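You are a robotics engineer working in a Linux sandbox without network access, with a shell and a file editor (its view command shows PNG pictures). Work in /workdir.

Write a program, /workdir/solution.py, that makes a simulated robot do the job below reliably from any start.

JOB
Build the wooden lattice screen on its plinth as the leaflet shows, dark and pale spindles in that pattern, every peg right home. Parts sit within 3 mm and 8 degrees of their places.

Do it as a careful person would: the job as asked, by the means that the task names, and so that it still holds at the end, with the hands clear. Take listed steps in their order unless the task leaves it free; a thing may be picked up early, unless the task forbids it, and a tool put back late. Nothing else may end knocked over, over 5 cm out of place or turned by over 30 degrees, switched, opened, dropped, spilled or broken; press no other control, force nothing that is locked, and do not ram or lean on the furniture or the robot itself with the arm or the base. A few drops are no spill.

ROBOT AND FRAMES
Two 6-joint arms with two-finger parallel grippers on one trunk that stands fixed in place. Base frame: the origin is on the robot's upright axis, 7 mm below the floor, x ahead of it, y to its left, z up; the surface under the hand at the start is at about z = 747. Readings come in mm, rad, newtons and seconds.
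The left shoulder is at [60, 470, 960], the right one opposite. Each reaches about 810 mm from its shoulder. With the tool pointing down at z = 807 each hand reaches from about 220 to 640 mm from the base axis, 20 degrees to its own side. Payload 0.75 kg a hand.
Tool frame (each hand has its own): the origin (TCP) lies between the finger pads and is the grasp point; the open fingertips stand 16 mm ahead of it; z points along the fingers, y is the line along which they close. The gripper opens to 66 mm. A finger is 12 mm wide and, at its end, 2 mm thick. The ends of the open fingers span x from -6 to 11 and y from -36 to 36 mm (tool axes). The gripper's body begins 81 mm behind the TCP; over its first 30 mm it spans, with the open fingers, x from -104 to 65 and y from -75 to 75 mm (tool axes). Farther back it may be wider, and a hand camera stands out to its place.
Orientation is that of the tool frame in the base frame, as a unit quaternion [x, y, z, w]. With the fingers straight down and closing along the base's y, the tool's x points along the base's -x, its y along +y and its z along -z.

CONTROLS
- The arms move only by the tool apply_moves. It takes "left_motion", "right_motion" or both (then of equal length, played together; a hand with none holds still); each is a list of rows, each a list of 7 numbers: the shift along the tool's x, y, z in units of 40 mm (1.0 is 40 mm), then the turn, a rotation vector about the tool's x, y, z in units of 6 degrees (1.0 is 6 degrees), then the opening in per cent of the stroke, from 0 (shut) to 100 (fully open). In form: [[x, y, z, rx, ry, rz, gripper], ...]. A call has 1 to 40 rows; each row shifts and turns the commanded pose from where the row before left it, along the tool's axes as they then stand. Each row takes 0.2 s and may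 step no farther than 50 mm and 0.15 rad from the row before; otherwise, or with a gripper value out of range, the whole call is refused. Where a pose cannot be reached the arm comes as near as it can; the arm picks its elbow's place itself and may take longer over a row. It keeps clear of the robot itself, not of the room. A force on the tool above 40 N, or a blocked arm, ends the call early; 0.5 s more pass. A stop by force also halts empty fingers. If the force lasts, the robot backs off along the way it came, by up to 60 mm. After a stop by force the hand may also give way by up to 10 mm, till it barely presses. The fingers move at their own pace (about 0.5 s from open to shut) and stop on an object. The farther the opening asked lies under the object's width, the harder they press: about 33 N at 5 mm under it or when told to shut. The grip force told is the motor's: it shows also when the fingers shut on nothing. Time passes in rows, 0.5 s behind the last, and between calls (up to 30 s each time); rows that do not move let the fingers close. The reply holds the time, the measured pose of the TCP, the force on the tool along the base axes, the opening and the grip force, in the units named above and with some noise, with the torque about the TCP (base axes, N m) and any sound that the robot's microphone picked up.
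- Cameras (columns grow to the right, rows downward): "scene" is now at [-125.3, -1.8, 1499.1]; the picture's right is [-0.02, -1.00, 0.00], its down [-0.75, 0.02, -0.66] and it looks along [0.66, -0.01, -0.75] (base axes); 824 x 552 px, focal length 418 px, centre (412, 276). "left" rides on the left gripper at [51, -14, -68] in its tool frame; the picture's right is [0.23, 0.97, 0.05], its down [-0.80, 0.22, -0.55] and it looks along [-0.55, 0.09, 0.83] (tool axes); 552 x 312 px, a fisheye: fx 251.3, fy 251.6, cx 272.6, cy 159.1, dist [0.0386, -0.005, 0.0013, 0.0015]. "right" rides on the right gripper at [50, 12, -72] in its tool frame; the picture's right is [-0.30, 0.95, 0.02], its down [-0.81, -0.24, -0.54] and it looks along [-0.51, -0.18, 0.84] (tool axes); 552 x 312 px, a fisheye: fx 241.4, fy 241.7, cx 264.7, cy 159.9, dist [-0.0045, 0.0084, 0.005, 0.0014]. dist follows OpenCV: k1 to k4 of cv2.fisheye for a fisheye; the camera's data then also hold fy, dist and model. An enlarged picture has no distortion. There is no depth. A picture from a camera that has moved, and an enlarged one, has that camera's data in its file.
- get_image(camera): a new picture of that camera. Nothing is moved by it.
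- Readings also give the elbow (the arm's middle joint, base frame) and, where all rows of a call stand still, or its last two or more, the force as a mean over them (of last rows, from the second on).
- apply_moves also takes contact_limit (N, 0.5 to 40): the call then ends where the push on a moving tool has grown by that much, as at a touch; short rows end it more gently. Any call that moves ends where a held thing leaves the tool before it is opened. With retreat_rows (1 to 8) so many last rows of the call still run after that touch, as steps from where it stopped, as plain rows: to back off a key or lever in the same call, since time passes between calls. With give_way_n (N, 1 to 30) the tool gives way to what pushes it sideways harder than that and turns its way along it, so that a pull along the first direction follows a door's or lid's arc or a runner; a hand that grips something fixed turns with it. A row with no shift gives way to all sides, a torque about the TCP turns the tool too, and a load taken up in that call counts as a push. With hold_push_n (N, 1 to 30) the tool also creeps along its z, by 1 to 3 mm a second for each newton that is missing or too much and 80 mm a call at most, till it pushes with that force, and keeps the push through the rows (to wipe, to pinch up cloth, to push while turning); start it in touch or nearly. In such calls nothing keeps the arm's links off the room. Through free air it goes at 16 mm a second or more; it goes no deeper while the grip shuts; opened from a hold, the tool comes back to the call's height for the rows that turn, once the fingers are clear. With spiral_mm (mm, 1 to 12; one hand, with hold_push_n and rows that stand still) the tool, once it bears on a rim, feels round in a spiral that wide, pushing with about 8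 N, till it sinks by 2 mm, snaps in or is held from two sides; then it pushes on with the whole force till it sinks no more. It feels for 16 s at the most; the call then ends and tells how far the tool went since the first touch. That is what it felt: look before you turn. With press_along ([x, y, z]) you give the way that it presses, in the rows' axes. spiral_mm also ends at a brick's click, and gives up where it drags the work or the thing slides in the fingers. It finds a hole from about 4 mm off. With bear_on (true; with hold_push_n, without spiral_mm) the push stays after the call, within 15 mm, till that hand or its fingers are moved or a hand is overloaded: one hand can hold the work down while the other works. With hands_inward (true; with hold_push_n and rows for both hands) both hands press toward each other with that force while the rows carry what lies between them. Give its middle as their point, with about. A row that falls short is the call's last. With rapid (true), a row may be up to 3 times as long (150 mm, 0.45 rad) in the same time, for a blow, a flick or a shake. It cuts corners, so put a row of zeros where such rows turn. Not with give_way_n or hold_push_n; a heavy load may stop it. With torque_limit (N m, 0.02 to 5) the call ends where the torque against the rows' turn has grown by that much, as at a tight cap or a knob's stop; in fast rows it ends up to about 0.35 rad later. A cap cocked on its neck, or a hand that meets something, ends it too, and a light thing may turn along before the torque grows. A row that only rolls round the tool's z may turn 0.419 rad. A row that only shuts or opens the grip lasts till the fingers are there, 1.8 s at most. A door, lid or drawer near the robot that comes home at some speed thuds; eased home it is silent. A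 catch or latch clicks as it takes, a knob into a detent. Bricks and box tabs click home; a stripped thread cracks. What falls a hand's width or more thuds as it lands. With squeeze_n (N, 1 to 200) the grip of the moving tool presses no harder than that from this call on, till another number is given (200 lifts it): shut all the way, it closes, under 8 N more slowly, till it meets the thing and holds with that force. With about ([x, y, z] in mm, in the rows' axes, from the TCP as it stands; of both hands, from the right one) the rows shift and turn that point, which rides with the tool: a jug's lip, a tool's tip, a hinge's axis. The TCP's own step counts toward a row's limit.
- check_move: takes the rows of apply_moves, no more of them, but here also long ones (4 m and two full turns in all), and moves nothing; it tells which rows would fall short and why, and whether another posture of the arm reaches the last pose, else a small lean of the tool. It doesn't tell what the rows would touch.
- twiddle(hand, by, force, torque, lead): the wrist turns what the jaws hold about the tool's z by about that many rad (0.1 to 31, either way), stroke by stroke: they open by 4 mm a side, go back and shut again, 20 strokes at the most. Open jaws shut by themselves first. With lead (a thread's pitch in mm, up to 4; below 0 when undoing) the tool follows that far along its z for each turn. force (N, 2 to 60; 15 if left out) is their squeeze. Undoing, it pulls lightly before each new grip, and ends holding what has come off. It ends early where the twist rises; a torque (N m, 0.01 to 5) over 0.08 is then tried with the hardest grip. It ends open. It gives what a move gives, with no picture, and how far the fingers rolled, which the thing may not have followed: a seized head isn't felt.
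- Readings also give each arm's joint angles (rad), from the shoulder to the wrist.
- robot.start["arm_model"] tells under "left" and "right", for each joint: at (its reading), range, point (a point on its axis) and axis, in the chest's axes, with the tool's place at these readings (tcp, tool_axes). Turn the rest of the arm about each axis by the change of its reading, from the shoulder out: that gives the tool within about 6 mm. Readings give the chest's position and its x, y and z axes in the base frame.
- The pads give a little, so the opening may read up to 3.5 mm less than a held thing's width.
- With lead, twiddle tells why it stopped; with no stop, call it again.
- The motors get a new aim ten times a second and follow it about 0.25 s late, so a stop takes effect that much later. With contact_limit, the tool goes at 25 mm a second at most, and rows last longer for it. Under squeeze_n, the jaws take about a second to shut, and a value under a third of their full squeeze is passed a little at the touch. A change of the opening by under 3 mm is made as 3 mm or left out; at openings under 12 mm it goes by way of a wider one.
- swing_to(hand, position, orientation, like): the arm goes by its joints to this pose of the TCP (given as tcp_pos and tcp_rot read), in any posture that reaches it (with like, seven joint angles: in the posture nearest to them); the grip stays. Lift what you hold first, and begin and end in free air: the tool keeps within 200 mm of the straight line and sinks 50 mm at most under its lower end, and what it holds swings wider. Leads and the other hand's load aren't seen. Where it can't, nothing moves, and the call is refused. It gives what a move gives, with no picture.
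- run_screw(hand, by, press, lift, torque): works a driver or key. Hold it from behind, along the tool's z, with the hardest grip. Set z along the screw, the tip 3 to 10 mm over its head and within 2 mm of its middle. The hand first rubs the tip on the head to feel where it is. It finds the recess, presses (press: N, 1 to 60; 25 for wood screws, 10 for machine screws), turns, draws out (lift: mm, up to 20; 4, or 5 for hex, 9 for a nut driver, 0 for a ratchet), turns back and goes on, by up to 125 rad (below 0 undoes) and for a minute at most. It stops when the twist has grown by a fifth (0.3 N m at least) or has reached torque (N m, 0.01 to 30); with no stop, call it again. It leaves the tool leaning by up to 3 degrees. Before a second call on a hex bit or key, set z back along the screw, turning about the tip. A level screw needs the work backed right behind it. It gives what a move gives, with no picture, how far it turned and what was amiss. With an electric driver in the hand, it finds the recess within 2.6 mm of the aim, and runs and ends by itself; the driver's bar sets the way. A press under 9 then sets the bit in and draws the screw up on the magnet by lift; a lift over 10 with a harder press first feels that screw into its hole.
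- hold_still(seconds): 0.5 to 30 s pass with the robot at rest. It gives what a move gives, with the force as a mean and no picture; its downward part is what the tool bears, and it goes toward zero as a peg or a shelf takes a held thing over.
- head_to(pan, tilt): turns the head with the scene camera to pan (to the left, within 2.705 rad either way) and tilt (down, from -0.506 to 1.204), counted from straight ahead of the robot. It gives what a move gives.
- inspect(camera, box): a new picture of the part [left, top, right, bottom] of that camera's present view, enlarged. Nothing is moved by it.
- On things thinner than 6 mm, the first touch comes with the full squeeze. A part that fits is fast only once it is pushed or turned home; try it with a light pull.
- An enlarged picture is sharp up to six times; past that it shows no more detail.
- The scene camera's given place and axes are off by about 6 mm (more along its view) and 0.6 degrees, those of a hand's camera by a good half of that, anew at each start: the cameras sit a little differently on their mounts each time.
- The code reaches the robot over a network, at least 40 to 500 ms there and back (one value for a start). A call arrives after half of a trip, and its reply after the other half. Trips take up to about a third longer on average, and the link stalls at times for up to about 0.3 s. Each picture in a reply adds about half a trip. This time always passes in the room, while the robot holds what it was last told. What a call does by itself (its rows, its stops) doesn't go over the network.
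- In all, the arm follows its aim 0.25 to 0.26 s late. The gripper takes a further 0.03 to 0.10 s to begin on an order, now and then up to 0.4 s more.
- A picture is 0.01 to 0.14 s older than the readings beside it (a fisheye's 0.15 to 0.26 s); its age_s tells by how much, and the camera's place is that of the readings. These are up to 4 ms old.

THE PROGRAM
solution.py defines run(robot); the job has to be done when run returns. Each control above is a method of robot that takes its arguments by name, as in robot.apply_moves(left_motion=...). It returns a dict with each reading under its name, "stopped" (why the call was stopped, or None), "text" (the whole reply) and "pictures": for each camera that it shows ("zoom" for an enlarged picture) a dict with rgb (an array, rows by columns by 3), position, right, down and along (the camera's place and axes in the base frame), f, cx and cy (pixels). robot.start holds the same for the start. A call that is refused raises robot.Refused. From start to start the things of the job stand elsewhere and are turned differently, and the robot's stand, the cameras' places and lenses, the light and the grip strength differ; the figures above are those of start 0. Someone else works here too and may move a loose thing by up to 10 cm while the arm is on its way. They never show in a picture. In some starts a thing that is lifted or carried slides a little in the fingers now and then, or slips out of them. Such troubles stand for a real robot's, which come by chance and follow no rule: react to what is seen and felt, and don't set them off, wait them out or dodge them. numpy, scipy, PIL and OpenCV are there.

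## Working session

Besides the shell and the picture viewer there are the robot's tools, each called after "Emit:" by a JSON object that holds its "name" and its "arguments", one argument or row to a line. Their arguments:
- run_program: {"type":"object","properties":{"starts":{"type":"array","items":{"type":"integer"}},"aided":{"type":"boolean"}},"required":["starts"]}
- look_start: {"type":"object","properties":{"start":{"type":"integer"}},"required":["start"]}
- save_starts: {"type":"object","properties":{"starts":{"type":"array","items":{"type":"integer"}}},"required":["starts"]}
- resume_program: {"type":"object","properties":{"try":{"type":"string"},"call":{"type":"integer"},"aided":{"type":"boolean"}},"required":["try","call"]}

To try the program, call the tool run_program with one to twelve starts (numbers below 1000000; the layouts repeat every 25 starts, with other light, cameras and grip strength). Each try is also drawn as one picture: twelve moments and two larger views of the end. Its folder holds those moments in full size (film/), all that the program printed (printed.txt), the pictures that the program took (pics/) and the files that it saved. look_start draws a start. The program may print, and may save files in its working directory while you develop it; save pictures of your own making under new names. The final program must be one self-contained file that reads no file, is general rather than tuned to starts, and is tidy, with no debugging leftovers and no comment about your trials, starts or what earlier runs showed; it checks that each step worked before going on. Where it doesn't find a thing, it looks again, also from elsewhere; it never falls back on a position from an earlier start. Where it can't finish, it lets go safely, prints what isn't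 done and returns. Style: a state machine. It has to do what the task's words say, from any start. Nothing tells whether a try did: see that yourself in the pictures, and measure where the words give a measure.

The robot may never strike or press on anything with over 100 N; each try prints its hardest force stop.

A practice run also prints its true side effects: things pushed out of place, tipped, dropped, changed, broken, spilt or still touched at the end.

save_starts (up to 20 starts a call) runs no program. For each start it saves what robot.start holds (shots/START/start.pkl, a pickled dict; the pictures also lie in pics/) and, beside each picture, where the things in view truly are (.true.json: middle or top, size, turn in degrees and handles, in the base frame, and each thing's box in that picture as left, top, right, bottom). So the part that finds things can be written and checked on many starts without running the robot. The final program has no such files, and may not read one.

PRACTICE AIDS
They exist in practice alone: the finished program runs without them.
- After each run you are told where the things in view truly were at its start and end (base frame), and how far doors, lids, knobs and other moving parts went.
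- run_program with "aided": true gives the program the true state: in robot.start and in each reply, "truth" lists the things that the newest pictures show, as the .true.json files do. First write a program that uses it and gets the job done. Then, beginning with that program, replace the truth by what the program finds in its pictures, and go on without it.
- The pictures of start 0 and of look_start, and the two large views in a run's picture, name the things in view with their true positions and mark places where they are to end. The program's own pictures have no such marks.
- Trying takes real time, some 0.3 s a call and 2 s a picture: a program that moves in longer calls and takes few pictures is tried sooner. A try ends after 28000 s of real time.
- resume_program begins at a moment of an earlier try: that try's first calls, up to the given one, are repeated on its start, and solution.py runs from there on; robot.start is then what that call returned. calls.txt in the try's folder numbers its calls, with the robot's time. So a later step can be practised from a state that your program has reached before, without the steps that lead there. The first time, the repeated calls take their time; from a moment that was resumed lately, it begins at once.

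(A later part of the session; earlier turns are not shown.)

```bash
cd /workdir && cat src/75_bench.py
```

```text
# ---------------------------------------------------------------- the bench

KIT = {"rack": 2, "stile": 2, "rail": 1, "crest": 1, "bar": 2, "spindle": 12}
SEARCH_SPOTS = np.array([(-70, 320, 20), (-60, 110, 20), (-150, 330, 20), (40, 280, 20), (-170, 100, 20), (60, 90, 20)], float)
EYES = np.array([(-200, 50, 330), (0, 160, 325), (120, 0, 325), (-100, -150, 320)], float)
CALIBRATION_POSES = [((-60, 80, 120), 10, 0, 50), ((-170, 60, 100), 5, 0, -40), ((-60, 30, 110), 25, 0, 140),
                     ((-160, 20, 150), 30, 30, 20), ((-130, 80, 110), -15, -40, -40)]


class Bench:
    """What is known of the things on the table, and the ways to look at them and move among them."""

    def __init__(self, robot):
        self.robot = robot
        self.arms = [Arm(robot, "left"), Arm(robot, "right")]
        self.head = Head(robot, self.arms)
        self.mat, self.shapes, self.plinth = None, make_shapes(0.96), None
        self.fixtures, self.loose, self.places, self.leaning, self.bars = [], [], [], [], []

    @property
    def built(self):
        return [self.plinth] + [place for place in self.places if place.filled] if self.plinth else []

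    @property
    def to_do(self):
        return [place for place in self.places if not place.filled]

    @property
    def things(self):
        return self.fixtures + self.loose + self.built + self.leaning

    def forget(self, part):
        self.loose = [thing for thing in self.loose if thing is not part]

    # moving

    def travel(self, arm, goal, load=np.zeros((0, 3))):
        """Swings an arm to a posture, clear of the things; load holds points of what it carries, in the tool frame."""
        for _ in range(3):
            for q in route(arm, goal, Obstacles(self.things), tool_balls(arm, load)):
                arm.swing(q, 0.5 if len(load) else 1.6)
                if arm.stopped:
                    break
            if not arm.stopped or (len(load) and arm.empty):
                return
        raise Setback("the arm is stopped on its way")

    def park(self, arm, load=np.zeros((0, 3))):
        if np.abs(arm.joints - arm.rest).max() > 0.1:
            self.travel(arm, arm.rest, load)

    # looking

    def mosaic(self, pose):
        return [self.head.look(carry(pose, [u, v, 0]), 140) for v in (375, 125, -125, -375) for u in (-200, 70)]

    def views_round(self, arm, point, registered=True):
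        """Hand views of a point from high up on four sides."""
        views = []
        if arm.opening < STROKE - 4:
            arm.set_grip(STROKE)
        for eye in point + EYES * [1, -arm.sign, 1]:
            back = 10 * unit((arm.shoulder + [200, 0, 0] - eye) * [1, 1, 0])
            for q in next(filter(None, (arm.vantages(eye + k * back, point) for k in range(40))), [])[:1]:
                self.travel(arm, q)
                views.append(arm.look())
        self.park(arm)
        return [self.register(view) for view in views] if registered else views

    def on_side(self, arm, spot):
        """A spot of the mat's left half, or for the right arm its mirror image."""
        return carry(self.mat.pose, np.multiply(spot, [1, -arm.sign, 1]))

    def lay_out(self, z, mosaic):
        """Maps the mat at a height. The table, the robot's deck and all that lies off the mat become obstacles."""
        for view in (self.head.whole, *mosaic):
            view.pose = self.head.true_camera(view.read_pose)
        pose = find_mat(self.head.whole, z)
        if pose is None:
            raise Setback("the mat is not in sight")
        self.mat = Mat(pose, mosaic)
        self.fixtures = [slab(pose, (0, 0, -55), (900, 1200, 50)), slab(frame(), (-20, 0, 740), (200, 600, 95)),
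                         slab(pose, (0, -700, 0), (400, 200, 60)), slab(pose, (0, 700, 0), (400, 200, 60))]

    def calibrate(self):
        """Measures the errors of the cameras and the joints against the mat. Returns hand views of the racks."""
        for arm in self.arms:
            arm.swing(arm.leaning(np.r_[arm.pose[:2, 3], 1110], 10))
            arm.swing(arm.rest)
        pose = find_mat(self.head.overview(), 750.0)
        if pose is None:
            raise Setback("the mat is not in sight")
        mosaic = self.mosaic(pose)
        self.lay_out(750.0, mosaic)
        self.loose = [slab(pose, (0, 0, 0), (400, 600, 220))]
        views = [view for arm in self.arms for view in self.views_round(arm, self.on_side(arm, SEARCH_SPOTS[0]), False)]
        self.adjust(mosaic, views, (45, 6, 3), 30)
        stiles = find_standing_stiles(self.shapes["stile"], self.mat, mosaic + views, [])
        self.loose = [slab(pose, (0, 0, 0), (400, 600, 50)), slab(pose, (300, 0, 0), (170, 250, 260)), *stiles]
        low_views = []
        for arm in self.arms:
            for place, *angles in CALIBRATION_POSES:
                q = arm.leaning(self.on_side(arm, place), *angles)
                if Obstacles(self.things).clearance(arm_balls(arm, q, gripper_balls(STROKE))) > 15:
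                    self.travel(arm, q)
                    low_views.append(arm.look())
            self.park(arm)
        self.adjust(mosaic, views + low_views, (25, 4), 12)
        self.adjust(mosaic, views + low_views, (6, 3), 4)
        for view in views:
            self.register(view)
        self.loose = []
        return views

    def adjust(self, mosaic, views, searches, doubt):
        """One round of calibration on hand views whose poses are in doubt by so many mm."""
        matches = [(view, self.mat.locate(view, searches, doubt)) for view in views]
        sightings = [(view, *match) for view, match in matches if match is not None]
        log("located", len(sightings), "of", len(views))
        if any(sum(view.owner is arm for view, *_ in sightings) < 2 for arm in self.arms):
            raise Setback("a hand's camera does not make out the mat")
        self.lay_out(calibrate(self.head, self.arms, self.mat, sightings), mosaic)
        for view in views:
            view.pose = view.owner.true_camera(view.read_pose)
        log("z", self.mat.z, *[np.degrees(arm.offsets) for arm in self.arms])

    def register(self, view):
        """Corrects the pose of a hand view by the felt that it shows."""
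        if self.mat.locate(view, (5, 3), 1.5) is None:
            self.mat.locate(view, (12, 4, 3), 5)
        return view

    def find_plinth(self, mosaic, views):
        """Finds the plinth, and by its size that of the kit. Its x is to point to the robot's right."""
        shape = self.shapes["plinth"]
        for found in find_lying("plinth", shape, Plan(self.mat, mosaic), mosaic, []):
            level = frame(about_z(heading(found.pose[:3, 0])), (*found.pose[:2, 3], self.mat.z))
            fit = Fit(shape, level, (2, 2, 1, 0, 0, 0.3, 0.03), mosaic + views)
            self.shapes = make_shapes(shape.scale * fit.growth)
            self.plinth = Thing("plinth", self.shapes["plinth"], fit.pose @ HALF_TURNS[int(fit.pose[1, 0] > 0)])
            log("plinth", fit.quality, self.plinth.shape.scale, self.plinth.pose[:3, 3], self.mat.z)
            return
        raise Setback("the plinth is not in sight")

    def follow_plinth(self, mosaic):
        """Notes where the plinth now is, with all that it bears."""
        plinth = self.plinth
        fit = Fit(plinth.shape, plinth.pose, (2, 2, 0, 0, 0, 1), mosaic, solids_of(self.built[1:] + self.loose))
        log("  plinth again", fit.quality, deg6(step_between(plinth.pose, fit.pose)))
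        found = None
        if fit.quality < SURE["plinth"]:
            found = next(find_lying("plinth", plinth.shape, Plan(self.mat, mosaic), mosaic, []), None)
        if found is None and fit.quality < 0.4:
            raise Setback("the plinth is not in sight")
        pose = (found or fit).pose
        plinth.pose = shifted(pose @ HALF_TURNS[int(pose[1, 0] > 0)], (plinth.pose - pose)[2, 3] * UP)

    def review(self):
        """Empties the places whose parts are gone, from the top down to the first layer that still bears one.

        If the lattice has tipped over on its pegs, leaning holds its parts as they now stand.
        """
        top = max(thing.middle[2] for thing in self.built)
        middles = carry(self.plinth.pose, [(x, 0, 0.6 * (top - self.mat.z)) for x in (-70, 70)])
        views, bearing = [self.head.look(middle, 125) for middle in middles], -np.inf
        sway = self.sway(views)
        slack, moved = (1, frame()) if sway is None else (3, sway)
        parts = {place: Thing(place.kind, place.shape, moved @ place.pose, place.tone) for place in self.built[1:]}
        for place in self.built[:0:-1]:
            if place.pose[2, 3] > bearing - 5 or (place.kind == "stile" and not self.places[-2].filled):
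                part, others = parts[place], [parts.get(thing, thing) for thing in self.built + self.loose if thing is not place]
                fit = Fit(part.shape, part.pose, slack * np.array([1, 1, 0.5, *[60 / part.size] * 3]), views,
                          solids_of(others, -0.2), frame(position=part.middle))
                log("    review", place, round(fit.quality, 2), round(fit.share, 2), misfit(place, fit.pose).ravel())
                seated = sway is not None or norm(misfit(place, fit.pose)).max() < 3
                part.pose, place.filled = fit.pose, (seated and fit.quality > 0.48) or fit.share < 0.2
                if place.filled and place.kind != "stile":
                    bearing = place.pose[2, 3]
        self.leaning = [] if sway is None else [parts[place] for place in self.built[1:]]
        self.bars = self.locate_bars(views, [])

    def sway(self, views, limit=5):
        """The move by which the top bar has tipped off its place, if it is over a limit."""
        hinge = self.plinth.pose @ frame(position=24 * self.plinth.shape.scale * UP)
        for bar in [place for place in self.built if place.kind == "bar"][-1:]:
            starts = [hinge @ frame(about_x(lean)) @ inverse(hinge) @ bar.pose for lean in (0, -0.17, 0.17, -0.34, 0.34)]
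            fit = best_fit([Fit(bar.shape, start, (3, 3, 2.5, 4, 1, 1.5), views, about=hinge) for start in starts])
            log("    sway", round(fit.quality, 2), misfit(bar, fit.pose).ravel())
            if fit.quality > 0.44 and norm(misfit(bar, fit.pose).mean(0)) > limit:
                return fit.pose @ inverse(bar.pose)
        return None

    def locate_bars(self, views, others):
        """The ends of the built bars, which have some play, in the plinth's frame."""
        ends = []
        for bar in (place for place in self.built if place.kind == "bar"):
            solids = solids_of([thing for thing in self.built + others if thing is not bar], -0.2)
            fit = Fit(bar.shape, bar.pose, (3, 2.5, 0.3, 1, 0.1, 1), views, solids, frame(bar.pose[:3, :3], bar.middle))
            ends.append(local(self.plinth.pose, carry(fit.pose, ends_of(bar.shape))))
            note_sights(fit.sights)  # DEV
        return ends

    def missing(self, kind):
        return max(KIT[kind] - sum(thing.kind == kind for thing in self.loose + self.built), 0)

    def find_askew(self, place):
        """Looks for a part that sticks askew in an open place."""
        extents = np.ptp(place.shape.skin, axis=0)
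        turns = np.minimum(400 / np.maximum(np.roll(extents, 1), np.roll(extents, 2)), 8)
        foot = frame(place.pose[:3, :3], (*place.pose[:2, 3], place.skin[:, 2].min() + 6))
        doubt, solids = Doubt(foot, (1.5, 1.5, place.size / 50 + 1, *turns)), solids_of(self.built + self.loose, -0.2)
        view = self.head.look(place.middle, place.size / 2 + 30)
        fit = best_fit(Fit(place.shape, doubt(np.array([0, 0, 1, *tilt, 0])) @ place.pose, doubt.spread, [view], solids, foot)
                       for tilt in itertools.product((-2, 0, 2), repeat=2))
        log("  askew", place, round(fit.quality, 2), round(fit.share, 2), misfit(place, fit.pose).ravel())
        part = Thing(place.kind, place.shape, fit.pose, place.tone)
        if fit.quality > 0.58 and fit.share > 0.4 and not overlaps(part, self.loose):
            self.loose.append(part)

    def find_loose(self, mosaic, close_views):
        """Forgets the loose things that are no longer where they were, and looks for those that are missing."""
        views, plan = mosaic + close_views, Plan(self.mat, mosaic)
        for thing in list(self.loose):
            self.loose.remove(thing)
            fit = Fit(thing.shape, thing.pose, (1, 1, 1, 1, 1, 0.5), views, solids_of(self.loose + self.built))
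            log("  again", thing.kind, thing.tone, round(fit.quality, 2), round(fit.share, 2))
            if fit.quality > SURE[thing.kind] - 0.1 or fit.share < 0.3:
                self.loose.append(thing)
        for place in self.to_do:
            if abs(place.seat - self.to_do[0].seat)[2, 3] < 1 and self.missing(place.kind):
                self.find_askew(place)
        for kind in (*KIT, "lying stile"):
            shape, known = self.shapes[kind.split()[-1]], self.loose + self.built
            if kind == "spindle":
                finds = find_spindles(shape, self.mat, views, known) if close_views else []
            elif kind == "stile":
                finds = find_standing_stiles(shape, self.mat, views, known)
            else:
                finds = find_lying(kind.split()[-1], shape, plan, views, known)
            self.loose += itertools.islice(finds, self.missing(kind.split()[-1]))
        log("missing", {kind: self.missing(kind) for kind in KIT if self.missing(kind)})

    def gauge(self, arm, place, part, doubt, error):
        """Measures a part by a hand against its place, and notes where the base of that place now is."""
        borne = self.built[1:] if place.base is self.plinth else []
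        seat = [place.base] + (borne[-9:] if place.kind != "stile" else [])
        others = [thing for thing in borne if thing not in seat]
        scene = self.head.look(place.middle, max(place.size / 2 + 25, 75))
        gauging = Gauging(scene, arm.look(), seat, others, frame(position=place.pose[:3, 3]), part, doubt, error)
        if gauging.seat_changed:
            raise Setback("the work is not as it was")
        place.base.pose = gauging.shift @ place.base.pose
        return gauging

    def look_at_lattice(self, place):
        """A view of the lattice and of a stile's place beside it."""
        return self.head.look(carry(place.pose, [110, 0, 80]), 120)

    def tongues(self, place, stile):
        """Where the bars end at a stile's place, in its frame. As the hand may hide them, their y is that of the last review."""
        now = self.locate_bars([self.look_at_lattice(place)], [stile])
        now, before = (local(place.seat, np.array(ends)[:, int(place.seat[0, 3] > 0)]) for ends in (now, self.bars))
        log("  tongues", now[:, :2].ravel(), "reviewed", before[:, :2].ravel())
        return np.c_[now[:, 0], before[:, 1]]
```

```bash
cd /workdir && cat src/70_planning.py
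```

```text
# ---------------------------------------------------------------- planning

FAR = 32.0
PINCH = frame(position=(3, 0, 10))
JOINT_SPARE = np.array([0.1, 0.1, 0.18, 0.15, 0.15, 0.15])
HALF_TURNS = np.array([np.diag((x, y, x * y, 1.0)) for x, y in ((1, 1), (-1, -1), (1, -1), (-1, 1))])
TWINS = {"spindle": np.array([frame(about_z(k * np.pi / 18)) @ flip for k in range(36) for flip in HALF_TURNS[::2]]),
         "bar": HALF_TURNS, "rail": HALF_TURNS, "crest": HALF_TURNS[:2], "stile": HALF_TURNS[:1]}


def nearest_twin(thing, pose):
    """Of the poses that look the same as a thing's, the one nearest to a pose."""
    if thing.kind == "spindle":
        axis = thing.pose[:3, 2] * np.sign(thing.pose[:3, 2] @ pose[:3, 2])
        across = np.cross(pose[:3, 2], axis)
        return frame(turn(unit(across) * np.arcsin(min(norm(across), 1))) @ pose[:3, :3], thing.pose[:3, 3])
    return max((thing.pose @ twin for twin in TWINS[thing.kind]), key=lambda twin: (twin * pose)[:3, :3].sum())


def ends_of(shape):
    """The two ends of a shape's longest axis."""
    low, high = shape.skin.min(0), shape.skin.max(0)
    return (low + high) / 2 + np.outer([-0.5, 0.5], (high - low) * (high - low == (high - low).max()))


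def misfit(place, pose):
    """How far the two ends of a part at a pose are from where its place wants them."""
    return carry(pose, ends_of(place.shape)) - carry(nearest_twin(place, pose), ends_of(place.shape))


@functools.lru_cache(maxsize=None)
def gripper_balls(opening):
    """Balls (middle and radius) that cover the gripper, in the tool frame."""
    roots = [(0, side * (opening / 2 + 13), -55, 25, 13, 17) for side in (-1, 1)]
    balls = [(*point, 9.0) for point in box_points(np.vstack([GRIPPER_BOXES[:4], roots]) - [0, 0, 0, 5, 5, 5], 18)]
    for back in (1, 5, 10, 16, 23, 31, 40, 50, 61, 73):
        radius = 1 + 0.155 * back
        for x, side in itertools.product(np.linspace(-1.5 - 0.3 * back, 8 + 0.08 * back, 4), (-1, 1)):
            balls.append((x, side * (opening / 2 + 0.1 * back + radius), 17 - back, radius))
    return np.array(balls + [(0, 0, -160, 44), (0, 0, -200, 48)])


def tool_balls(arm, load):
    """Balls that cover a gripper and the points of its load, in the tool frame."""
    return np.vstack([gripper_balls(round(arm.opening)), np.c_[load, np.full(len(load), 2.0)]])


def carry_balls(pose, balls):
    return np.c_[carry(pose, balls[:, :3]), balls[:, 3]]


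def arm_balls(arm, q, riding):
    """Balls that cover the forearm and those that ride with the tool, in the base frame."""
    elbow, wrist, _, tool = arm.links(q)
    return np.vstack([carry_balls(tool, riding), np.c_[np.linspace(wrist, elbow, 8), np.full(8, 42)]])


class Obstacles:
    """Things as boxes, rounded for spindles, that an arm keeps clear of."""

    def __init__(self, things):
        self.axes = np.float32([thing.pose[:3, :3] for thing in things for _ in thing.shape.boxes])
        self.middles = np.float32(np.vstack([carry(thing.pose, thing.shape.boxes[:, :3]) for thing in things]))
        self.halves = np.float32(np.vstack([thing.shape.boxes[:, 3:] for thing in things]))
        round_ones = np.float32([thing.kind == "spindle" for thing in things for _ in thing.shape.boxes])
        self.rounding = 0.75 * round_ones * self.halves.min(1)
        extents = (np.abs(self.axes) * self.halves[:, None]).sum(2) + FAR
        self.lows, self.highs = self.middles - extents, self.middles + extents

    def distances(self, points, which):
        """How far points, given as columns, lie outside some of the boxes."""
        rounding = self.rounding[which, None]
        inner = self.axes[which].transpose(0, 2, 1) @ (points - self.middles[which, :, None])
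        x, y, z = beyond = (np.abs(inner) - (self.halves[which] - rounding)[..., None]).transpose(1, 0, 2)
        return np.sqrt(sum(np.maximum(beyond, 0) ** 2)) + np.minimum(np.maximum(np.maximum(x, y), z), 0) - rounding

    def clearance(self, balls):
        """The least gap between some balls and the boxes, up to FAR."""
        bunches = np.resize(np.float32(balls), (len(balls) // 32 + 1, 32, 4)).transpose(0, 2, 1).copy()
        bunches[-1] = balls[np.arange(-32, 0) % len(balls)].T
        points, radii = bunches[:, :3], bunches[:, 3:]
        near = ((points - radii).min(2)[:, None] < self.highs) & ((points + radii).max(2)[:, None] > self.lows)
        bunch, box = np.nonzero(near.all(2))
        return (self.distances(points[bunch], box) - radii[bunch, 0]).min(initial=FAR)


class Hold:
    """A way to hold a part: the tool's pose in the part's frame. A skew turns the fingers off the part's faces."""

    def __init__(self, tool, width, cost=0.0, skew=(0, 0, 0)):
        self.square = tool
        self.tool = tool @ PINCH @ frame(turn(np.radians(skew))) @ inverse(PINCH)
        self.width, self.cost, self.skewed = width, cost, any(skew)


def holds_for(kind, shape):
    """The ways in which a kind of part may be held."""

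    def hold(point, width, lean, cost, yaw=0.0, short=0.0, skew=(0, 0, 0)):
        """The tool leans (degrees) from the part's -z, in a plane turned about z by yaw, and stops short by so much."""
        pinch = frame(about_z(yaw) @ about_y(np.radians(180 - lean)), shape.scale * np.array(point))
        made = Hold(pinch @ inverse(shifted(PINCH, short * UP)), shape.scale * width, cost, skew)
        made.name = (point, lean, round(np.degrees(yaw)), short, sum(skew))  # DEV
        return made

    if kind == "spindle":
        return [hold((0, 0, 0), 20.8, lean, ((abs(lean) - 35) / 40) ** 2 + 0.5 * (lean < 0) + cost, 0, short, (0, 0, skew))
                for short, skew, cost in ((0, 0, 0), (4, 0, 1.5), (3, -25, 3), (3, 25, 3))
                for lean in (0, 12, 24, 33, 40, 46, 52, 60, 70, 85, -15, -30, -45, -60, -80) if abs(lean) > 1.5 * abs(skew)]
    if kind == "stile":
        return [hold((0, 0, z), 24, lean, ((lean + 15) / 60) ** 2 + (lean > 10) + k % 2, QUARTER * k)
                for z in (142, 105) for k in range(4) for lean in (0, 20, 35, 50, 70, -12, -24, -36, -50, -65, -80)
                if k % 2 == 0 or abs(lean) >= 45]
    width, points = {"bar": (20, [(x, 11) for x in COLUMNS]), "rail": (24, [(x, 11) for x in range(-100, 101, 20)]),
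                     "crest": (14, [(0, 35), (-12, 31), (12, 31), (-54, 27), (54, 27), (-96, 21), (96, 21)])}[kind]
    return [hold((x, 0, z), width, lean, (x / 55) ** 2 + (lean / 60) ** 2 + abs(skew) / 5, skew=(skew, 0, 0))
            for x, z in points for lean in (0, 12, 22, 30, 36, 42, 50, 60, 70, -15, -30, -45, -60) for skew in (0, -12, 12, -24, 24)]


def awkwardness(q):
    """The cost of a posture: the elbow should be bent, and the wrist bent and not wound up."""
    if q is None or (q < JOINT_LOW + JOINT_SPARE).any() or (q > JOINT_HIGH - JOINT_SPARE).any():
        return np.inf
    return (max(1.3 - q[2], 0) / 0.35) ** 2 + (max(0.45 - abs(q[4]), 0) / 0.17) ** 2 + 0.08 * (q[3] ** 2 + q[5] ** 2)


def tightness(room):
    """The cost of having only so much room."""
    return 3 * np.exp((2 - room) / 4) if room > 1 else np.inf


class Stance:
    """An arm at a part, with the fingers open round it, and the postures by which hand and part come and go."""

    def __init__(self, arm, thing, hold, twin):
        self.arm, self.thing, self.hold = arm, thing, hold
        self.relative = twin @ hold.tool
        self.tool = thing.pose @ self.relative
        self.joints = arm.reach(self.tool)
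        self.cost = awkwardness(self.joints)
        if self.cost == np.inf:
            return
        if thing.kind == "stile" and thing.pose[2, 2] > 0.7:
            self.way_out = -64 * self.tool[:3, 2]
        else:
            self.way_out = 52 * unit(UP - self.tool[2, 1] * self.tool[:3, 1] - 0.3 * self.tool[:3, 2])
        self.hover = self.nearby(shifted(self.tool, self.way_out))
        self.cost = max(self.cost, awkwardness(self.hover)) + 3 * self.tool[2, 1] ** 2

    def nearby(self, tool):
        q, turned = self.arm.reach(tool, self.joints), norm(step_between(self.tool, tool)[3:])
        return q if q is not None and np.abs(q - self.joints).max() < 0.75 + turned else None

    def crowding(self, obstacles):
        """Chooses how far the fingers open and from where the part comes. Returns the cost of the little room."""
        options = []
        for play, graze, cost in ((14, 0, 0.0), (8, 0, 1.2), (8, 3.5, 3.0)):
            balls = gripper_balls(round(self.hold.width + play)).copy()
            balls[:, 3] += self.thing.margin * (balls[:, 2] < -20) - graze * (balls[:, 2] > 0)
            balls = arm_balls(self.arm, self.joints, balls)
            room = FAR
            for share in np.linspace(0, 1, 5):
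                if room > 1:
                    room = min(room, obstacles.clearance(balls + np.r_[share * self.way_out, 0]))
            options.append((cost + tightness(room), self.hold.width + play))
            if min(options)[0] < cost + 1.2:
                break
        cost, self.opening = min(options)
        if cost == np.inf:
            return cost
        shut, wide, leads = gripper_balls(round(self.hold.width)), gripper_balls(60), []
        for q in (self.nearby(pose @ self.relative) for pose in self.thing.lead_ins):
            leads.append(np.inf if q is None else 0.5 * awkwardness(q) + tightness(obstacles.clearance(arm_balls(self.arm, q, shut))))
        self.lead_in = int(np.argmin(leads))
        own = Obstacles([self.thing]).clearance(carry_balls(self.tool, wide))
        return cost + min(leads) + 0.7 * tightness(own)


def best_stance(arm, thing, hold, obstacles, shunned=()):
    """The cheapest stance at a part with a hold, or None. Those near a shunned tool pose cost more."""
    if hold.skewed and thing.pegged:
        return None
    tools = thing.pose @ TWINS[thing.kind] @ hold.tool
    likely = ((tools[:, 2, 2] < 0.15) & (np.abs(tools[:, 2, 1]) < 0.65)
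              & (norm(tools[:, :3, 3] - HAND * tools[:, :3, 2] - arm.shoulder) < 580))
    best, limit, stances = None, np.inf, [Stance(arm, thing, hold, twin) for twin in TWINS[thing.kind][likely]]
    for stance, tool in itertools.product(stances, shunned):
        stance.cost += 3 * np.exp(-norm(step_between(stance.tool, tool) / np.repeat([25, 0.7], 3)))
    for stance in sorted(stances, key=lambda stance: stance.cost):
        if stance.cost + 0.3 < limit:
            stance.cost += stance.crowding(obstacles)
            if stance.cost < limit:
                best, limit = stance, stance.cost
    return best


def open_places(part, mat, arms, things, count):
    """Places on the mat where a part may be set down for a while, near the arms and clear of the things.

    There are up to so many for each way in which the part may rest.
    """
    if part.kind == "spindle":
        ways = [np.eye(3)] * 3 + [about_z(k * np.pi / 3) @ about_y(QUARTER) for k in range(3)]
    elif part.kind == "stile":
        ways = [about_z(k * np.pi / 4) @ about_x(roll) @ about_y(-QUARTER) for k in range(8) for roll in (-QUARTER, 0, QUARTER)]
    else:
        ways = [about_z(k * np.pi / 8) for k in range(8)]
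    spots = np.array([(u, v, 0.0) for u in range(-230, 50, 15) for v in range(-360, 361, 15)])
    spots = spots[np.argsort(sum((norm(carry(mat.pose, spots) - arm.shoulder) - 400) ** 4 for arm in arms))]
    obstacles, chosen = Obstacles([thing for thing in things if thing.middle[2] > mat.z and thing is not part]), []
    for way in ways * count:
        rest = resting(part.shape, way)
        low, high = part.shape.skin.min(0), part.shape.skin.max(0)
        spine = np.linspace(*carry(rest, ends_of(part.shape)), 12)
        points = carry(mat.pose, spots[:, None] + spine)
        room = obstacles.distances(np.float32(points.reshape(-1, 3).T), slice(None)).min(0).reshape(len(spots), -1).min(1)
        free = (room > 26 + (high - low).min() / 2) & (np.abs(spots[:, None] + spine)[..., :2] < mat.HALF - 25).all((1, 2))
        for spot in spots[free & (points[..., 0].min(1) > 240)]:
            if all(other is not way or norm(spot - taken) > 70 for other, taken in chosen):
                chosen.append((way, spot))
                break
    return [Place(part.kind, part.shape, part.tone, mat, shifted(resting(part.shape, way), spot)) for way, spot in chosen]


class Transfer:
    """The first leg of the cheapest way by which the arms bring one of some parts to one of some places."""

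    def __init__(self, arms, parts, places, things, shunned):
        holds = sorted(holds_for(parts[0].kind, parts[0].shape), key=lambda hold: hold.cost)
        self.grips, self.parts, self.onward = list(itertools.product(holds, arms)), parts, {}
        self.things, self.shunned, self.obstacles, self.stances = things, shunned, {}, {}
        self.cost, self.take, self.give = np.inf, None, None
        self.add_goals(dict.fromkeys(places, 0.0))

    def add_goals(self, onward):
        """Tries more places, each with the cost of going on from there."""
        self.onward |= onward
        for goal, part in itertools.product(sorted(onward, key=onward.get), self.parts):
            cost, take, give = self.leg(part, goal, self.cost - onward[goal])
            if take is not None:
                self.cost, self.take, self.give = cost + onward[goal], take, give

    def add_stops(self, stops):
        """Tries stops at which the part is set down, to be taken on by another hold or the other arm."""
        onward = {}
        for stop, goal in itertools.product(stops, sorted(self.onward, key=self.onward.get)):
            spent = self.onward[goal] + stop.risk
            cost, give, _ = self.leg(goal, stop, onward.get(stop, self.cost - 0.5) - spent)
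            if give is not None:
                onward[stop] = cost + spent
        self.add_goals(onward)

    def stance(self, thing, hold, arm):
        if thing not in self.obstacles:
            self.obstacles[thing] = Obstacles([other for other in self.things if [other] not in ([thing], self.parts)])
        if (thing, hold, arm) not in self.stances:
            self.stances[thing, hold, arm] = best_stance(arm, thing, hold, self.obstacles[thing], self.shunned)
        return self.stances[thing, hold, arm]

    def leg(self, one, other, limit):
        """The cost of the cheapest grip that serves at two things, and its stances there, if it is under the limit."""
        best = (limit, None, None)
        for hold, arm in self.grips:
            first = hold.cost < best[0] and self.stance(one, hold, arm)
            second = first and hold.cost + first.cost < best[0] and self.stance(other, hold, arm)
            if second and hold.cost + first.cost + second.cost < best[0]:
                best = (hold.cost + first.cost + second.cost, first, second)
        return best


def route(arm, goal, obstacles, riding):
    """Postures by which an arm swings to a goal, raised at the shoulder as far as the obstacles demand."""
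    ends = (tuple(arm.joints), tuple(goal))
    places = [arm_balls(arm, q, riding) for q in ends]
    rooms = [obstacles.clearance(balls) for balls in places]

    @functools.lru_cache(maxsize=None)
    def risk(start, end):
        """The cost of the room that is lacking on the way from one posture to another."""
        change, share, total = np.subtract(end, start), 0.0, 0.0
        length = np.abs(change) @ [600, 600, 450, 200, 200, 120]
        while share < 1 and total < 200 and length > 0:
            balls = arm_balls(arm, start + share * change, riding)
            room = obstacles.clearance(balls)
            wanted = min(28, *(least - 2 + 0.25 * norm(balls - place).mean() for least, place in zip(rooms, places)))
            step = max(room, 8)
            total += max(np.exp(-room / 8) - np.exp(-wanted / 8), 0) * step
            share += step / length
        return total

    @functools.lru_cache(maxsize=None)
    def raised(end, steps):
        """A posture above an end, to the side from which it is best come at."""
        options = [tuple(end + 0.09 * steps * np.array([side, -1, 0, 0, 0, 0])) for side in (0, -0.4, 0.4)]
        return options[0] if risk(end, options[0]) < 1 else min(options, key=lambda q: risk(end, q))

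    best, best_cost = None, np.inf
    for up, down in sorted(itertools.product((0, 1, 2, 3, 5, 7, 9), repeat=2), key=sum):
        cost = up + down + (up > 0) + (down > 0)
        if cost < best_cost:
            first, last = raised(ends[0], up), raised(ends[1], down)
            for leg in ((ends[0], first), (ends[1], last), (first, last)):
                cost += risk(*leg) if cost < best_cost else 0
        if cost < best_cost:
            best, best_cost = [first] * (up > 0) + [last] * (down > 0) + [ends[1]], cost
    log("route", len(best), best_cost)
    return np.array(best)
```

```bash
cd /workdir && cat src/20_arm.py
```

```text
# ---------------------------------------------------------------- arms

UPPER_ARM = np.array([59.55, 0.0, 300.0])
FOREARM = 300.0
HAND = 200.0
STROKE = 66.0
JOINT_LOW = np.array([-3.0, -1.75, 0.62, -2.95, -1.72, -2.95])
JOINT_HIGH = np.array([3.0, 1.17, 2.85, 2.95, 2.08, 2.95])
JOINT_JERK = np.array([1.2, 2.0, 2.0, 0.7, 0.7, 1.0]) * 1e-3
JOINT_STIFFNESS = np.array([43, 265, 227, 78, 37, 10.4]) * 1e3
BIAS_GAIN = np.array([0.4, 0.8, 0.8, 0.3, 0.3, 0.3])
GRIPPER_BOXES = np.array([(0, 0, -85, 20, 76, 15), (-5, 0, -107, 33, 20, 28), (-76, 0, -111, 39, 21, 29),
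                          (52, 0, -80, 13, 26, 12), (0, 0, -178, 36, 36, 43)], float)


class Arm:
    """One arm with its gripper and camera. Its angles and poses are true ones: readings plus offsets."""

    def __init__(self, robot, side):
        self.robot = robot
        self.side = side
        self.sign = -1.0 if side == "left" else 1.0
        self.shoulder = np.array([60.0, -470.0 * self.sign, 960.0])
        self.offsets = np.zeros(6)
        self.mount_error = np.zeros(6)
        self.lens = robot.start["pictures"][side]
        self.read(robot.start)
        self.read_mount = inverse(self.tool_at(self.read_joints)) @ camera_pose(self.lens)
        self.aim = self.read_joints.copy()
        self.bias = np.zeros(6)
        self.grip = STROKE

    # kinematics

    def links(self, q):
        """The elbow, the wrist, the six joint axes and the tool's pose."""
        waist = about_z(self.sign * q[0])
        upper = waist @ about_y(q[1])
        fore = upper @ about_y(q[2])
        rolled = fore @ about_z(self.sign * q[3])
        tool = rolled @ about_y(q[4]) @ about_z(self.sign * q[5])
        elbow = self.shoulder + upper @ UPPER_ARM
        wrist = elbow + FOREARM * fore[:, 2]
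        axes = np.array([self.sign * UP, waist[:, 1], waist[:, 1], self.sign * fore[:, 2], rolled[:, 1],
                         self.sign * tool[:, 2]])
        return elbow, wrist, axes, frame(tool, wrist + HAND * tool[:, 2])

    def tool_at(self, q):
        return self.links(q)[3]

    def motion_per_joint(self, q, point):
        """How a point that rides with the tool shifts and turns with each joint."""
        elbow, wrist, axes, _ = self.links(q)
        pivots = np.array([self.shoulder, self.shoulder, elbow, wrist, wrist, wrist])
        return np.vstack([np.cross(axes, point - pivots).T, axes.T])

    def postures(self, pose):
        """The joint angles that give a tool pose, with the wrist either way round."""
        wrist = pose[:3, 3] - HAND * pose[:3, 2] - self.shoulder
        upper, kink = np.hypot(UPPER_ARM[0], UPPER_ARM[2]), np.arctan2(UPPER_ARM[0], UPPER_ARM[2])
        cosine = (wrist @ wrist - upper ** 2 - FOREARM ** 2) / (2 * upper * FOREARM)
        bend = np.arccos(min(max(cosine, -1.0), 1.0))
        lean = (np.arctan2(np.hypot(wrist[0], wrist[1]), wrist[2])
                - np.arctan2(FOREARM * np.sin(bend), upper + FOREARM * np.cos(bend)))
        rest = (about_z(heading(wrist)) @ about_y(lean + bend)).T @ pose[:3, :3]
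        q = np.array([self.sign * heading(wrist), lean - kink, bend + kink, self.sign * heading(rest[:, 2]),
                      np.arctan2(np.hypot(rest[0, 2], rest[1, 2]), rest[2, 2]),
                      self.sign * np.arctan2(rest[2, 1], -rest[2, 0])])
        return q, np.array([*q[:3], wrap(q[3] + np.pi), -q[4], wrap(q[5] + np.pi)])

    def nearest_posture(self, pose, near):
        return min(self.postures(pose), key=lambda q: np.abs(q - near).sum())

    def reach(self, pose, near=(0, 0, 0, 0, 3, 0)):
        """The joint angles within their ranges that give a tool pose, or None."""
        usable = [q for q in self.postures(pose) if (q > JOINT_LOW).all() and (q < JOINT_HIGH).all()]
        return min(usable, key=lambda q: np.abs(q - near).sum(), default=None)

    # readings

    def read(self, reply):
        x, y, z, w = unit(reply[self.side + "_tcp_rot"])
        pose = frame(turn(unit([x, y, z]) * 2 * np.arctan2(norm([x, y, z]), w)), reply[self.side + "_tcp_pos"])
        self.read_joints = self.nearest_posture(pose, np.delete(reply[self.side + "_joint angles"], 2))
        self.opening = float(reply[self.side + "_opening"])
        self.force = np.array(reply.get(self.side + "_mean force", reply[self.side + "_ft_force"]))
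        self.stopped = reply["stopped"]
        self.report = reply["text"]

    @property
    def joints(self):
        return self.read_joints + self.offsets

    @property
    def pose(self):
        return self.tool_at(self.joints)

    @property
    def empty(self):
        """Whether the fingers have shut on nothing."""
        return self.opening < 3

    @property
    def mount(self):
        return nudged(self.read_mount, self.mount_error)

    @property
    def blinds(self):
        return finger_planes(self.pose, self.opening, 0.6)

    @property
    def solids(self):
        elbow, wrist, axes, tool = self.links(self.joints)
        limbs = [box_planes(frame(np.c_[np.cross(axes[1], unit(end - start)), axes[1], unit(end - start)], start),
                            np.array([(0, 0, 150, 30, 34, 175)])) for start, end in ((self.shoulder, elbow), (elbow, wrist))]
        return np.vstack([finger_planes(tool, self.opening, 1.5), box_planes(tool, GRIPPER_BOXES, 2), *limbs])

    def joints_behind(self, read_camera):
        """The joint readings that belong to a camera pose as read."""
        return self.nearest_posture(read_camera @ inverse(self.read_mount), self.read_joints)

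    def true_camera(self, read_camera):
        return self.tool_at(self.joints_behind(read_camera) + self.offsets) @ self.mount

    def look(self, point=None, radius=None):
        """An enlarged view of what lies within radius of a point, or else the widest one."""
        self.read(self.robot.hold_still(seconds=0.5))
        size = np.array(self.lens["rgb"].shape[1::-1])
        middle, half = np.array([self.lens["cx"], 0.0]), 0.44 * size[1]
        if point is not None:
            seen = local(self.pose @ self.mount, point)
            angle = np.arctan2(norm(seen[:2]), seen[2])
            middle = np.array([self.lens["cx"], self.lens["cy"]]) + self.lens["f"] * angle * unit(seen[:2])
            half = np.clip(self.lens["f"] * np.arctan(radius / norm(seen)), size[0] / 12, half)
        middle = np.clip(middle, half, size - half)
        box = [int(round(v)) for v in (*(middle - half), *(middle + half))]
        view = View(self.robot.inspect(camera=self.side, box=box)["pictures"]["zoom"], self)
        view.read_joints = self.joints_behind(view.read_pose)
        return view

    # motion

    def lag(self, q, way):
        """How far the joints come to rest from their aim after moving this way: sag and friction."""
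        elbow, wrist, axes, tool = self.links(q)
        hand = 3.1 * (tool[:3, 3] - wrist)
        fore = hand + 11.2 * (wrist - elbow)
        whole = fore + 19.4 * (elbow - self.shoulder)
        loads = (np.cross(axes, UP) * [whole, whole, fore, hand, hand, hand]).sum(1) / 1000
        sag = np.array([0, 1.5, 1, 0, 0, 0]) + loads * [0, 2.6, 2.1, 17, 8, 0]
        friction = np.array([2.0, 4.6 + 1.42 * loads[1], 6.1, 1.8, 2.8, 2.2])
        return (sag - way * friction) * 1e-3

    def swing(self, q, stride=1.6):
        """Goes evenly by the joints, through free air. Only within a stride is the way left to the robot."""
        if np.abs(q - self.joints).max() > stride:
            self.follow([q + 0.1 * unit(self.joints - q)])
            if self.stopped:
                return
        aim = q - self.offsets - self.lag(q, np.tanh((q - self.joints) / 0.004))
        pose = self.tool_at(aim)
        try:
            reply = self.robot.swing_to(hand=self.side, position=pose[:3, 3].tolist(),
                                        orientation=quaternion(pose[:3, :3]), like=np.insert(aim, 2, 0).tolist())
        except self.robot.Refused:
            self.follow([q])
        else:
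            self.aim, self.bias = aim, np.zeros(6)
            self.read(reply)

    def rows_to(self, aims):
        rows, before = [], self.aim
        for aim in aims:
            change = aim - before
            count = int(max(np.abs(change[:3]).sum() / 0.07, np.abs(change).sum() / 0.145)) + 1
            poses = [self.tool_at(before + change * k / count) for k in range(count + 1)]
            for start, end in zip(poses, poses[1:]):
                step = inverse(start) @ end
                rows.append([*map(float, step[:3, 3] / 40), *map(float, np.degrees(turn_of(step[:3, :3])) / 6),
                             float(100 * self.grip / STROKE)])
            before = aim
        return rows

    def play(self, aims):
        rows = self.rows_to(aims)
        self.aim = aims[-1]
        for first in range(0, len(rows), 40):
            self.read(self.robot.apply_moves(**{self.side + "_motion": rows[first:first + 40]}))
            if self.stopped:
                self.aim, self.bias = self.read_joints - self.lag(self.joints, 0), np.zeros(6)
                break

    def follow(self, path, free=True):
        """Passes through joint postures, aiming past each by what the joints will lag. In free air it learns from the miss."""
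        aims, before = [], self.joints
        for q in path:
            way = np.tanh((q - before) / 0.001)
            if not aims and len(path) > 1:
                aims.append(before - self.offsets - self.lag(before, 0.8 * way) - self.bias)
            aims.append(q - self.offsets - self.lag(q, way) - self.bias)
            before = q
        self.play(aims)
        if free and not self.stopped:
            self.bias += BIAS_GAIN * np.abs(way) * np.clip(self.joints - before, -0.008, 0.008)

    def line(self, start, goal, step, near):
        """Joint postures along the straight line between two poses, or None where it leaves the reach."""
        change = step_between(start, goal)
        count = int(max(norm(change[:3]) / step, norm(change[3:]) / (0.005 * step))) + 1
        path = []
        for k in range(1, count + 1):
            q = self.reach(nudged(start, change * k / count), near)
            if q is None or np.abs(q - near).max() > 0.03 * step + 0.1:
                return None
            path.append(q)
            near = q
        return path

    def glide(self, goal, step=12.0, free=True):
        """Moves the tool along a straight line, by so many mm a row."""
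        path = self.line(self.pose, goal, step, self.joints)
        if path is None:
            raise Setback("a straight move leaves the arm's reach")
        self.follow(path, free)

    def press(self, point, forces):
        """Lets a point that rides with the tool bear on something with one force after another."""
        torques = np.array(forces) @ self.motion_per_joint(self.joints, point)[:3]
        self.play([self.read_joints - self.lag(self.joints, np.tanh(torque / 50)) - self.bias + torque / JOINT_STIFFNESS
                   for torque in torques])

    def settle(self, goal, tip, slack, tries=5):
        """Trims the pose of a tip that rides with the tool, with those joints whose jerk costs least. Returns the miss."""
        for attempt in range(tries + 1):
            now = self.pose @ tip
            miss = step_between(now, goal @ tip) / slack
            if norm(miss) < 1.4 or attempt == tries:
                return miss * slack
            effect = self.motion_per_joint(self.joints, now[:3, 3]) / np.array(slack)[:, None]
            best, best_cost = None, np.inf
            for used in itertools.product((0.0, 1.0), repeat=6):
                part = effect * used
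                change = np.linalg.solve(part.T @ part + 100 * np.eye(6), part.T @ miss)
                cost = norm(part @ change - miss) ** 2 + ((part * JOINT_JERK) ** 2).sum()
                if any(used) and cost < best_cost:
                    best, best_cost = change, cost
            log("    trim", deg6(miss * slack), best * 1000)
            self.follow([self.joints + best])

        self.grip = float(np.clip(opening, 0, STROKE))
        self.play([self.aim])

    def leaning(self, position, lean, veer=0.0, roll=0.0):
        """Joint angles with the tool at a place, or as near as it gets, pointing down and leaning outward.

        In degrees, veer turns the lean and roll the tool.
        """
        for k in range(40):
            way = heading(position - self.shoulder) + self.sign * np.radians(veer) * 0.9 ** k
            axes = about_z(way) @ about_y(np.radians(180 - lean - 3 * k)) @ about_z(self.sign * np.radians(roll))
            q = self.reach(frame(axes, position + 10 * k * unit((self.shoulder - position) * [1, 1, 0])))
            if q is not None and q[2] > 0.8:
                return q
        raise Setback("a place is out of reach")

    def vantages(self, eye, point):
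        """The joint angles that put the camera at a place and show a point clear of the fingers, easiest first."""
        along = unit(point - eye)
        right = unit(np.cross(along, [1.0, 0.1, 0.0]))
        axes = np.c_[right, np.cross(along, right), along]
        found = [self.reach(frame(axes @ about_z(roll) @ turn([-0.15, 0, 0]), eye) @ inverse(self.mount))
                 for roll in np.radians(np.arange(0, 360, 15))]
        found = [q for q in found if q is not None and q[2] > 0.8 and self.tool_at(q)[2, 2] < -0.6]
        return sorted(found, key=lambda q: abs(q[3]) + 0.5 * abs(q[5]) + 2 * self.tool_at(q)[2, 2])

    @property
    def rest(self):
        return self.leaning(self.shoulder + [190, 0, 150], 0)
```

```bash
cd /workdir && sed -n 95,218p src/40_shapes.py; cat tools/lib.py
```

```text
        rows = []
        for angle in bearing + np.arccos(np.clip(cosine, -1, 1)) * [[-1], [1]]:
            c, s = np.cos(angle), np.sin(angle)
            rows.append(np.array([r * c, r * s, z, dr * c, dr * s, dz]).T[np.abs(cosine) < 1])
        z, r, angle, bend = self.rings[:, :4].T
        before, after = (dz * (far * np.cos(angle) - r) > dr * (eye[2] - z)
                         for dz, dr in (self.rings[:, 4:6].T, self.rings[:, 6:].T))
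        c, s = np.cos(bearing + angle), np.sin(bearing + angle)
        rows.append(np.array([r * c, r * s, z, -s, c, 0 * c]).T[np.where(bend > 0.9, before | after, before ^ after)])
        return np.vstack(rows)

    def hides(self, points, eye):
        march = points[:, None] + unit(eye - points)[:, None] * 0.7 * 1.21 ** np.arange(22)[:, None]
        radii = np.interp(march[..., 2], *self.profile.T, left=0, right=0)
        return (np.hypot(march[..., 0], march[..., 1]) < radii - 0.15).any(1)


class Shape:
    """A part's form at a scale: boxes that hold it, sharp edges, holes from above and turned sections."""

    def __init__(self, scale):
        self.scale = scale
        self.blocks = np.zeros((0, 6))
        self.boxes = np.zeros((0, 6))
        self.edges = np.zeros((0, 6))
        self.holes = np.zeros((0, 4))
        self.turned = []

    def add_box(self, middle, half):
        self.boxes = np.vstack([self.boxes, self.scale * np.r_[middle, half]])

    def add_edges(self, corners):
        self.edges = np.vstack([self.edges, strokes(self.scale * np.array(corners), 4.0)])

    def add_block(self, middle, half):
        self.add_box(middle, half)
        self.blocks = np.vstack([self.blocks, self.boxes[-1]])
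        for axis, a, b in itertools.product(range(3), (-1, 1), (-1, 1)):
            self.add_edges([middle + np.roll([end, a, b], axis) * half for end in (-1, 1)])

    def add_holes(self, xs, y, z, radius):
        self.holes = np.vstack([self.holes, [self.scale * np.array([x, y, z, radius]) for x in xs]])

    def add_turned(self, profile):
        self.turned.append(Turned(self.scale * np.array(profile, float)))

    def skin(self):
        return box_points(self.boxes, 7)

    def aspects(self):
        """Short outlines as seen from afar, at every ten degrees from z toward x."""
        outlines = [np.hstack(self.outline(about_y(np.radians(angle))[:, 2] * 500)) for angle in range(0, 91, 10)]
        return np.array([rows[np.linspace(0, len(rows) - 1, 48).astype(int)] for rows in outlines])

    def rims(self, eye):
        """The outline of the dark of each hole."""
        angles = np.arange(16) * np.pi / 8
        out = np.c_[np.cos(angles), np.sin(angles), 0 * angles]
        rims = self.holes[:, None, :3] + self.holes[:, None, 3:] * out
        facing = ((eye - rims) * (UP - out)).sum(-1, keepdims=True) > 0
        rims = rims + CHAMFER * self.scale * np.where(facing, -UP, out)
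        rows = np.concatenate([rims, np.broadcast_to(np.cross(UP, out), rims.shape)], -1)
        return rows[unit(eye - self.holes[:, :3])[:, 2] > 0.3].reshape(-1, 6)

    def outline(self, eye):
        """Points and tangents of the edges that show from an eye, all in the part's frame."""
        rows = np.vstack([self.edges, *(body.contour(eye) for body in self.turned)])
        rows = np.vstack([rows[~hidden(rows[:, :3], eye, box_planes(frame(), self.blocks, -0.15))], self.rims(eye)])
        for body in self.turned:
            rows = rows[~body.hides(rows[:, :3], eye)]
        return rows[:, :3], rows[:, 3:]


def make_shapes(scale):
    """The shapes of the kit. Long parts lie along their x, with the origin in the middle of the underside."""
    shapes = {kind: Shape(scale) for kind in ("plinth", "spindle", "bar", "stile", "rail", "crest", "rack")}
    plinth, spindle, bar, stile, rail, crest, rack = shapes.values()

    plinth.add_block((0, 0, 6), (159.5, 49.5, 5.5))
    plinth.add_block((0, 0, 18), (150, 20, 6))
    plinth.add_holes(COLUMNS, 0, 24, 4.25)
    plinth.add_holes(POSTS, 0, 24, 5.15)

    spindle.add_turned([(-z, r) for z, r in SPINDLE_PROFILE[::-1]] + SPINDLE_PROFILE)
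    for half in ((10, 10, 8), (8, 8, 20), (3.9, 3.9, 29)):
        spindle.add_box((0, 0, 0), half)

    for x in COLUMNS:
        bar.add_block((x, 0, 10), (10, 10, 10))
    for x in (-120.25, 120.25):
        bar.add_block((x, 0, 10), (3.75, 3.75, 8))
    bar.add_holes(COLUMNS, 0, 20, 4.2)
    bar.add_box((0, 0, 10), (116, 8.5, 8.5))
    bar.blocks = np.vstack([bar.blocks, bar.boxes[-1]])

    stile.add_block((-3.5, 0, 80), (8.5, 12, 80))
    for y in (-8.4, 8.4):
        stile.add_block((8.5, y, 80), (3.5, 3.6, 80))
    joint = (np.abs(stile.edges[:, 0] - 5 * scale) < 0.01) & (np.abs(stile.edges[:, 1]) > 4 * scale)
    stile.edges = stile.edges[~joint]
    stile.add_turned([(160, 3.9), (186.75, 3.9), (188, 2.65), (188.01, 0)])
    stile.add_turned([(-12.01, 0), (-12, 3.6), (-10.75, 4.85), (0, 4.85)])
    stile.add_box((0, 0, 88), (4.5, 4.5, 100))

    rail.add_block((0, 0, 9), (146, 12, 9))
    rail.add_holes([*COLUMNS, *POSTS], 0, 18, 4.25)

    crest.add_block((0, 0, 6), (146, 12, 6))
    crest.add_holes(POSTS, 0, 12, 4.25)
    for x, half, height in ARCHES:
        crest.add_box((x, 0, 12 + height / 2), (half, 7, height / 2))
        crest.blocks = np.vstack([crest.blocks, scale * np.array([x, 0, 12, 0.75 * half, 7, 0.6 * height])])
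        arch = [(0, 0), (1, 0), (1, 0.33), (0.75, 0.62), (0, 1)]
        for y, side in itertools.product((-7, 7), (-1, 1)):
            crest.add_edges([(x + side * half * u, y, 12 + height * v) for u, v in arch[1:]])
            crest.add_edges([(x + side * half * u / 2, y, 15 + 0.59 * height * v) for u, v in arch])

    rack.add_block((0, 0, 2.25), (125, 52, 2.25))
    for y in (-27, 27):
        rack.add_block((0, y, 10.5), (120, 15, 6))
        rack.add_holes((-100, -40, 20), y, 16.5, 4.25)
    return shapes
# exec this: gives all of src + dev in the caller's globals
import glob
for _f in sorted(glob.glob('/workdir/src/*.py'))+['/workdir/exp/dev.py']:
    exec(compile(open(_f).read(),_f,'exec'),globals())
def save(img,name='a'): cv2.imwrite('/workdir/tmp/%s.png'%name,np.ascontiguousarray(img[...,::-1]) if img.ndim==3 else img)
def tile(ims,cols,scale=1):
    h=max(i.shape[0] for i in ims); w=max(i.shape[1] for i in ims)
    ims=[np.dstack([i]*3) if i.ndim==2 else i for i in ims]
    ims=[np.pad(i,((0,h-i.shape[0]),(0,w-i.shape[1]),(0,0))) for i in ims]
    ims+= [ims[0]*0]*(-len(ims)%cols)
    g=np.vstack([np.hstack(ims[k:k+cols]) for k in range(0,len(ims),cols)])
    return g if scale==1 else cv2.resize(g,None,fx=scale,fy=scale,interpolation=cv2.INTER_AREA)
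def gamma(im,g=0.6): return (255*(im/255.)**g).astype(np.uint8)
def rectify(v,origin,ex,ey,xr,yr,res,grid=10,g=0.7):
    xs=np.arange(xr[0],xr[1],res); ys=np.arange(yr[0],yr[1],res)
    P=origin+xs[None,:,None]*ex+ys[:,None,None]*ey
    im=gamma(cv2.remap(v.rgb,v.project(P).astype(np.float32),None,cv2.INTER_CUBIC),g).copy()
    o=im.copy()
    for x in np.arange(np.ceil(xr[0]/grid)*grid,xr[1],grid):
        c=int(round((x-xr[0])/res)); cv2.line(o,(c,0),(c,len(ys)),(0,255,255) if x else (255,0,0),1)
    for y in np.arange(np.ceil(yr[0]/grid)*grid,yr[1],grid):
        c=int(round((y-yr[0])/res)); cv2.line(o,(0,c),(len(xs),c),(0,255,255) if y else (255,0,0),1)
    im=cv2.addWeighted(im,.7,o,.3,0)
    st=grid*(1 if grid/res>=28 else 2)
    for x in np.arange(np.ceil(xr[0]/st)*st,xr[1],st): cv2.putText(im,'%d'%x,(int((x-xr[0])/res)+1,10),0,.35,(255,255,0))
    for y in np.arange(np.ceil(yr[0]/st)*st,yr[1],st): cv2.putText(im,'%d'%y,(0,int((y-yr[0])/res)-1),0,.35,(255,255,0))
    return im
def records(d):
    out=[]
    with open('/workdir/runs/%s/rec.pkl'%d,'rb') as f:
        while True:
            try: out.append(pickle.load(f))
            except EOFError: return out
def tcp_of(r,side):
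    x,y,z,w=unit(r[side+'_tcp_rot']); return frame(turn(unit([x,y,z])*2*np.arctan2(norm([x,y,z]),w)),r[side+'_tcp_pos'])
def truth_of(d,last=True):
    th={}
    for r in records(d):
        if isinstance(r[3],dict):
            for t in r[3].get('truth',[]) or []: th[(t['name'],tuple(t['centre']))]=t
    return list(th.values())
def crop(v,p,r,size=200,im=None):
    c=v.project(p); k=size/(2*r*v.f/norm(p-v.eye)); M=np.array([[k,0,size/2-k*c[0]],[0,k,size/2-k*c[1]]])
    return cv2.warpAffine(v.rgb if im is None else im,M,(size,size),flags=cv2.INTER_CUBIC)
@functools.lru_cache(maxsize=None)
def _pics(d):
    fs=sorted(glob.glob('/workdir/runs/%s/pics/*_zoom.png'%d),key=lambda f:int(os.path.basename(f).split('_')[0]))
    ns=[r[0] for r in records(d) if r[1]=='inspect' and isinstance(r[3],dict)]
    return dict(zip(ns,fs[len(fs)-len(ns):]))
def pic(d,n): return np.ascontiguousarray(cv2.imread(_pics(d)[n])[...,::-1])
def views_of(d,B,lo,hi):
    out=[]
    for n,name,kw,r in records(d):
        if isinstance(r,dict) and 'left_tcp_pos' in r and n<=hi:
            for a in B.arms: a.read(r)
        if name=='inspect' and lo<=n<=hi:
            p=dict(r['pictures']['zoom']); p['rgb']=pic(d,n); o={'scene':B.head,'left':B.arms[0],'right':B.arms[1]}[kw['camera']]; v=View(p,o); v.n=n; out.append(v)
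    return out
```

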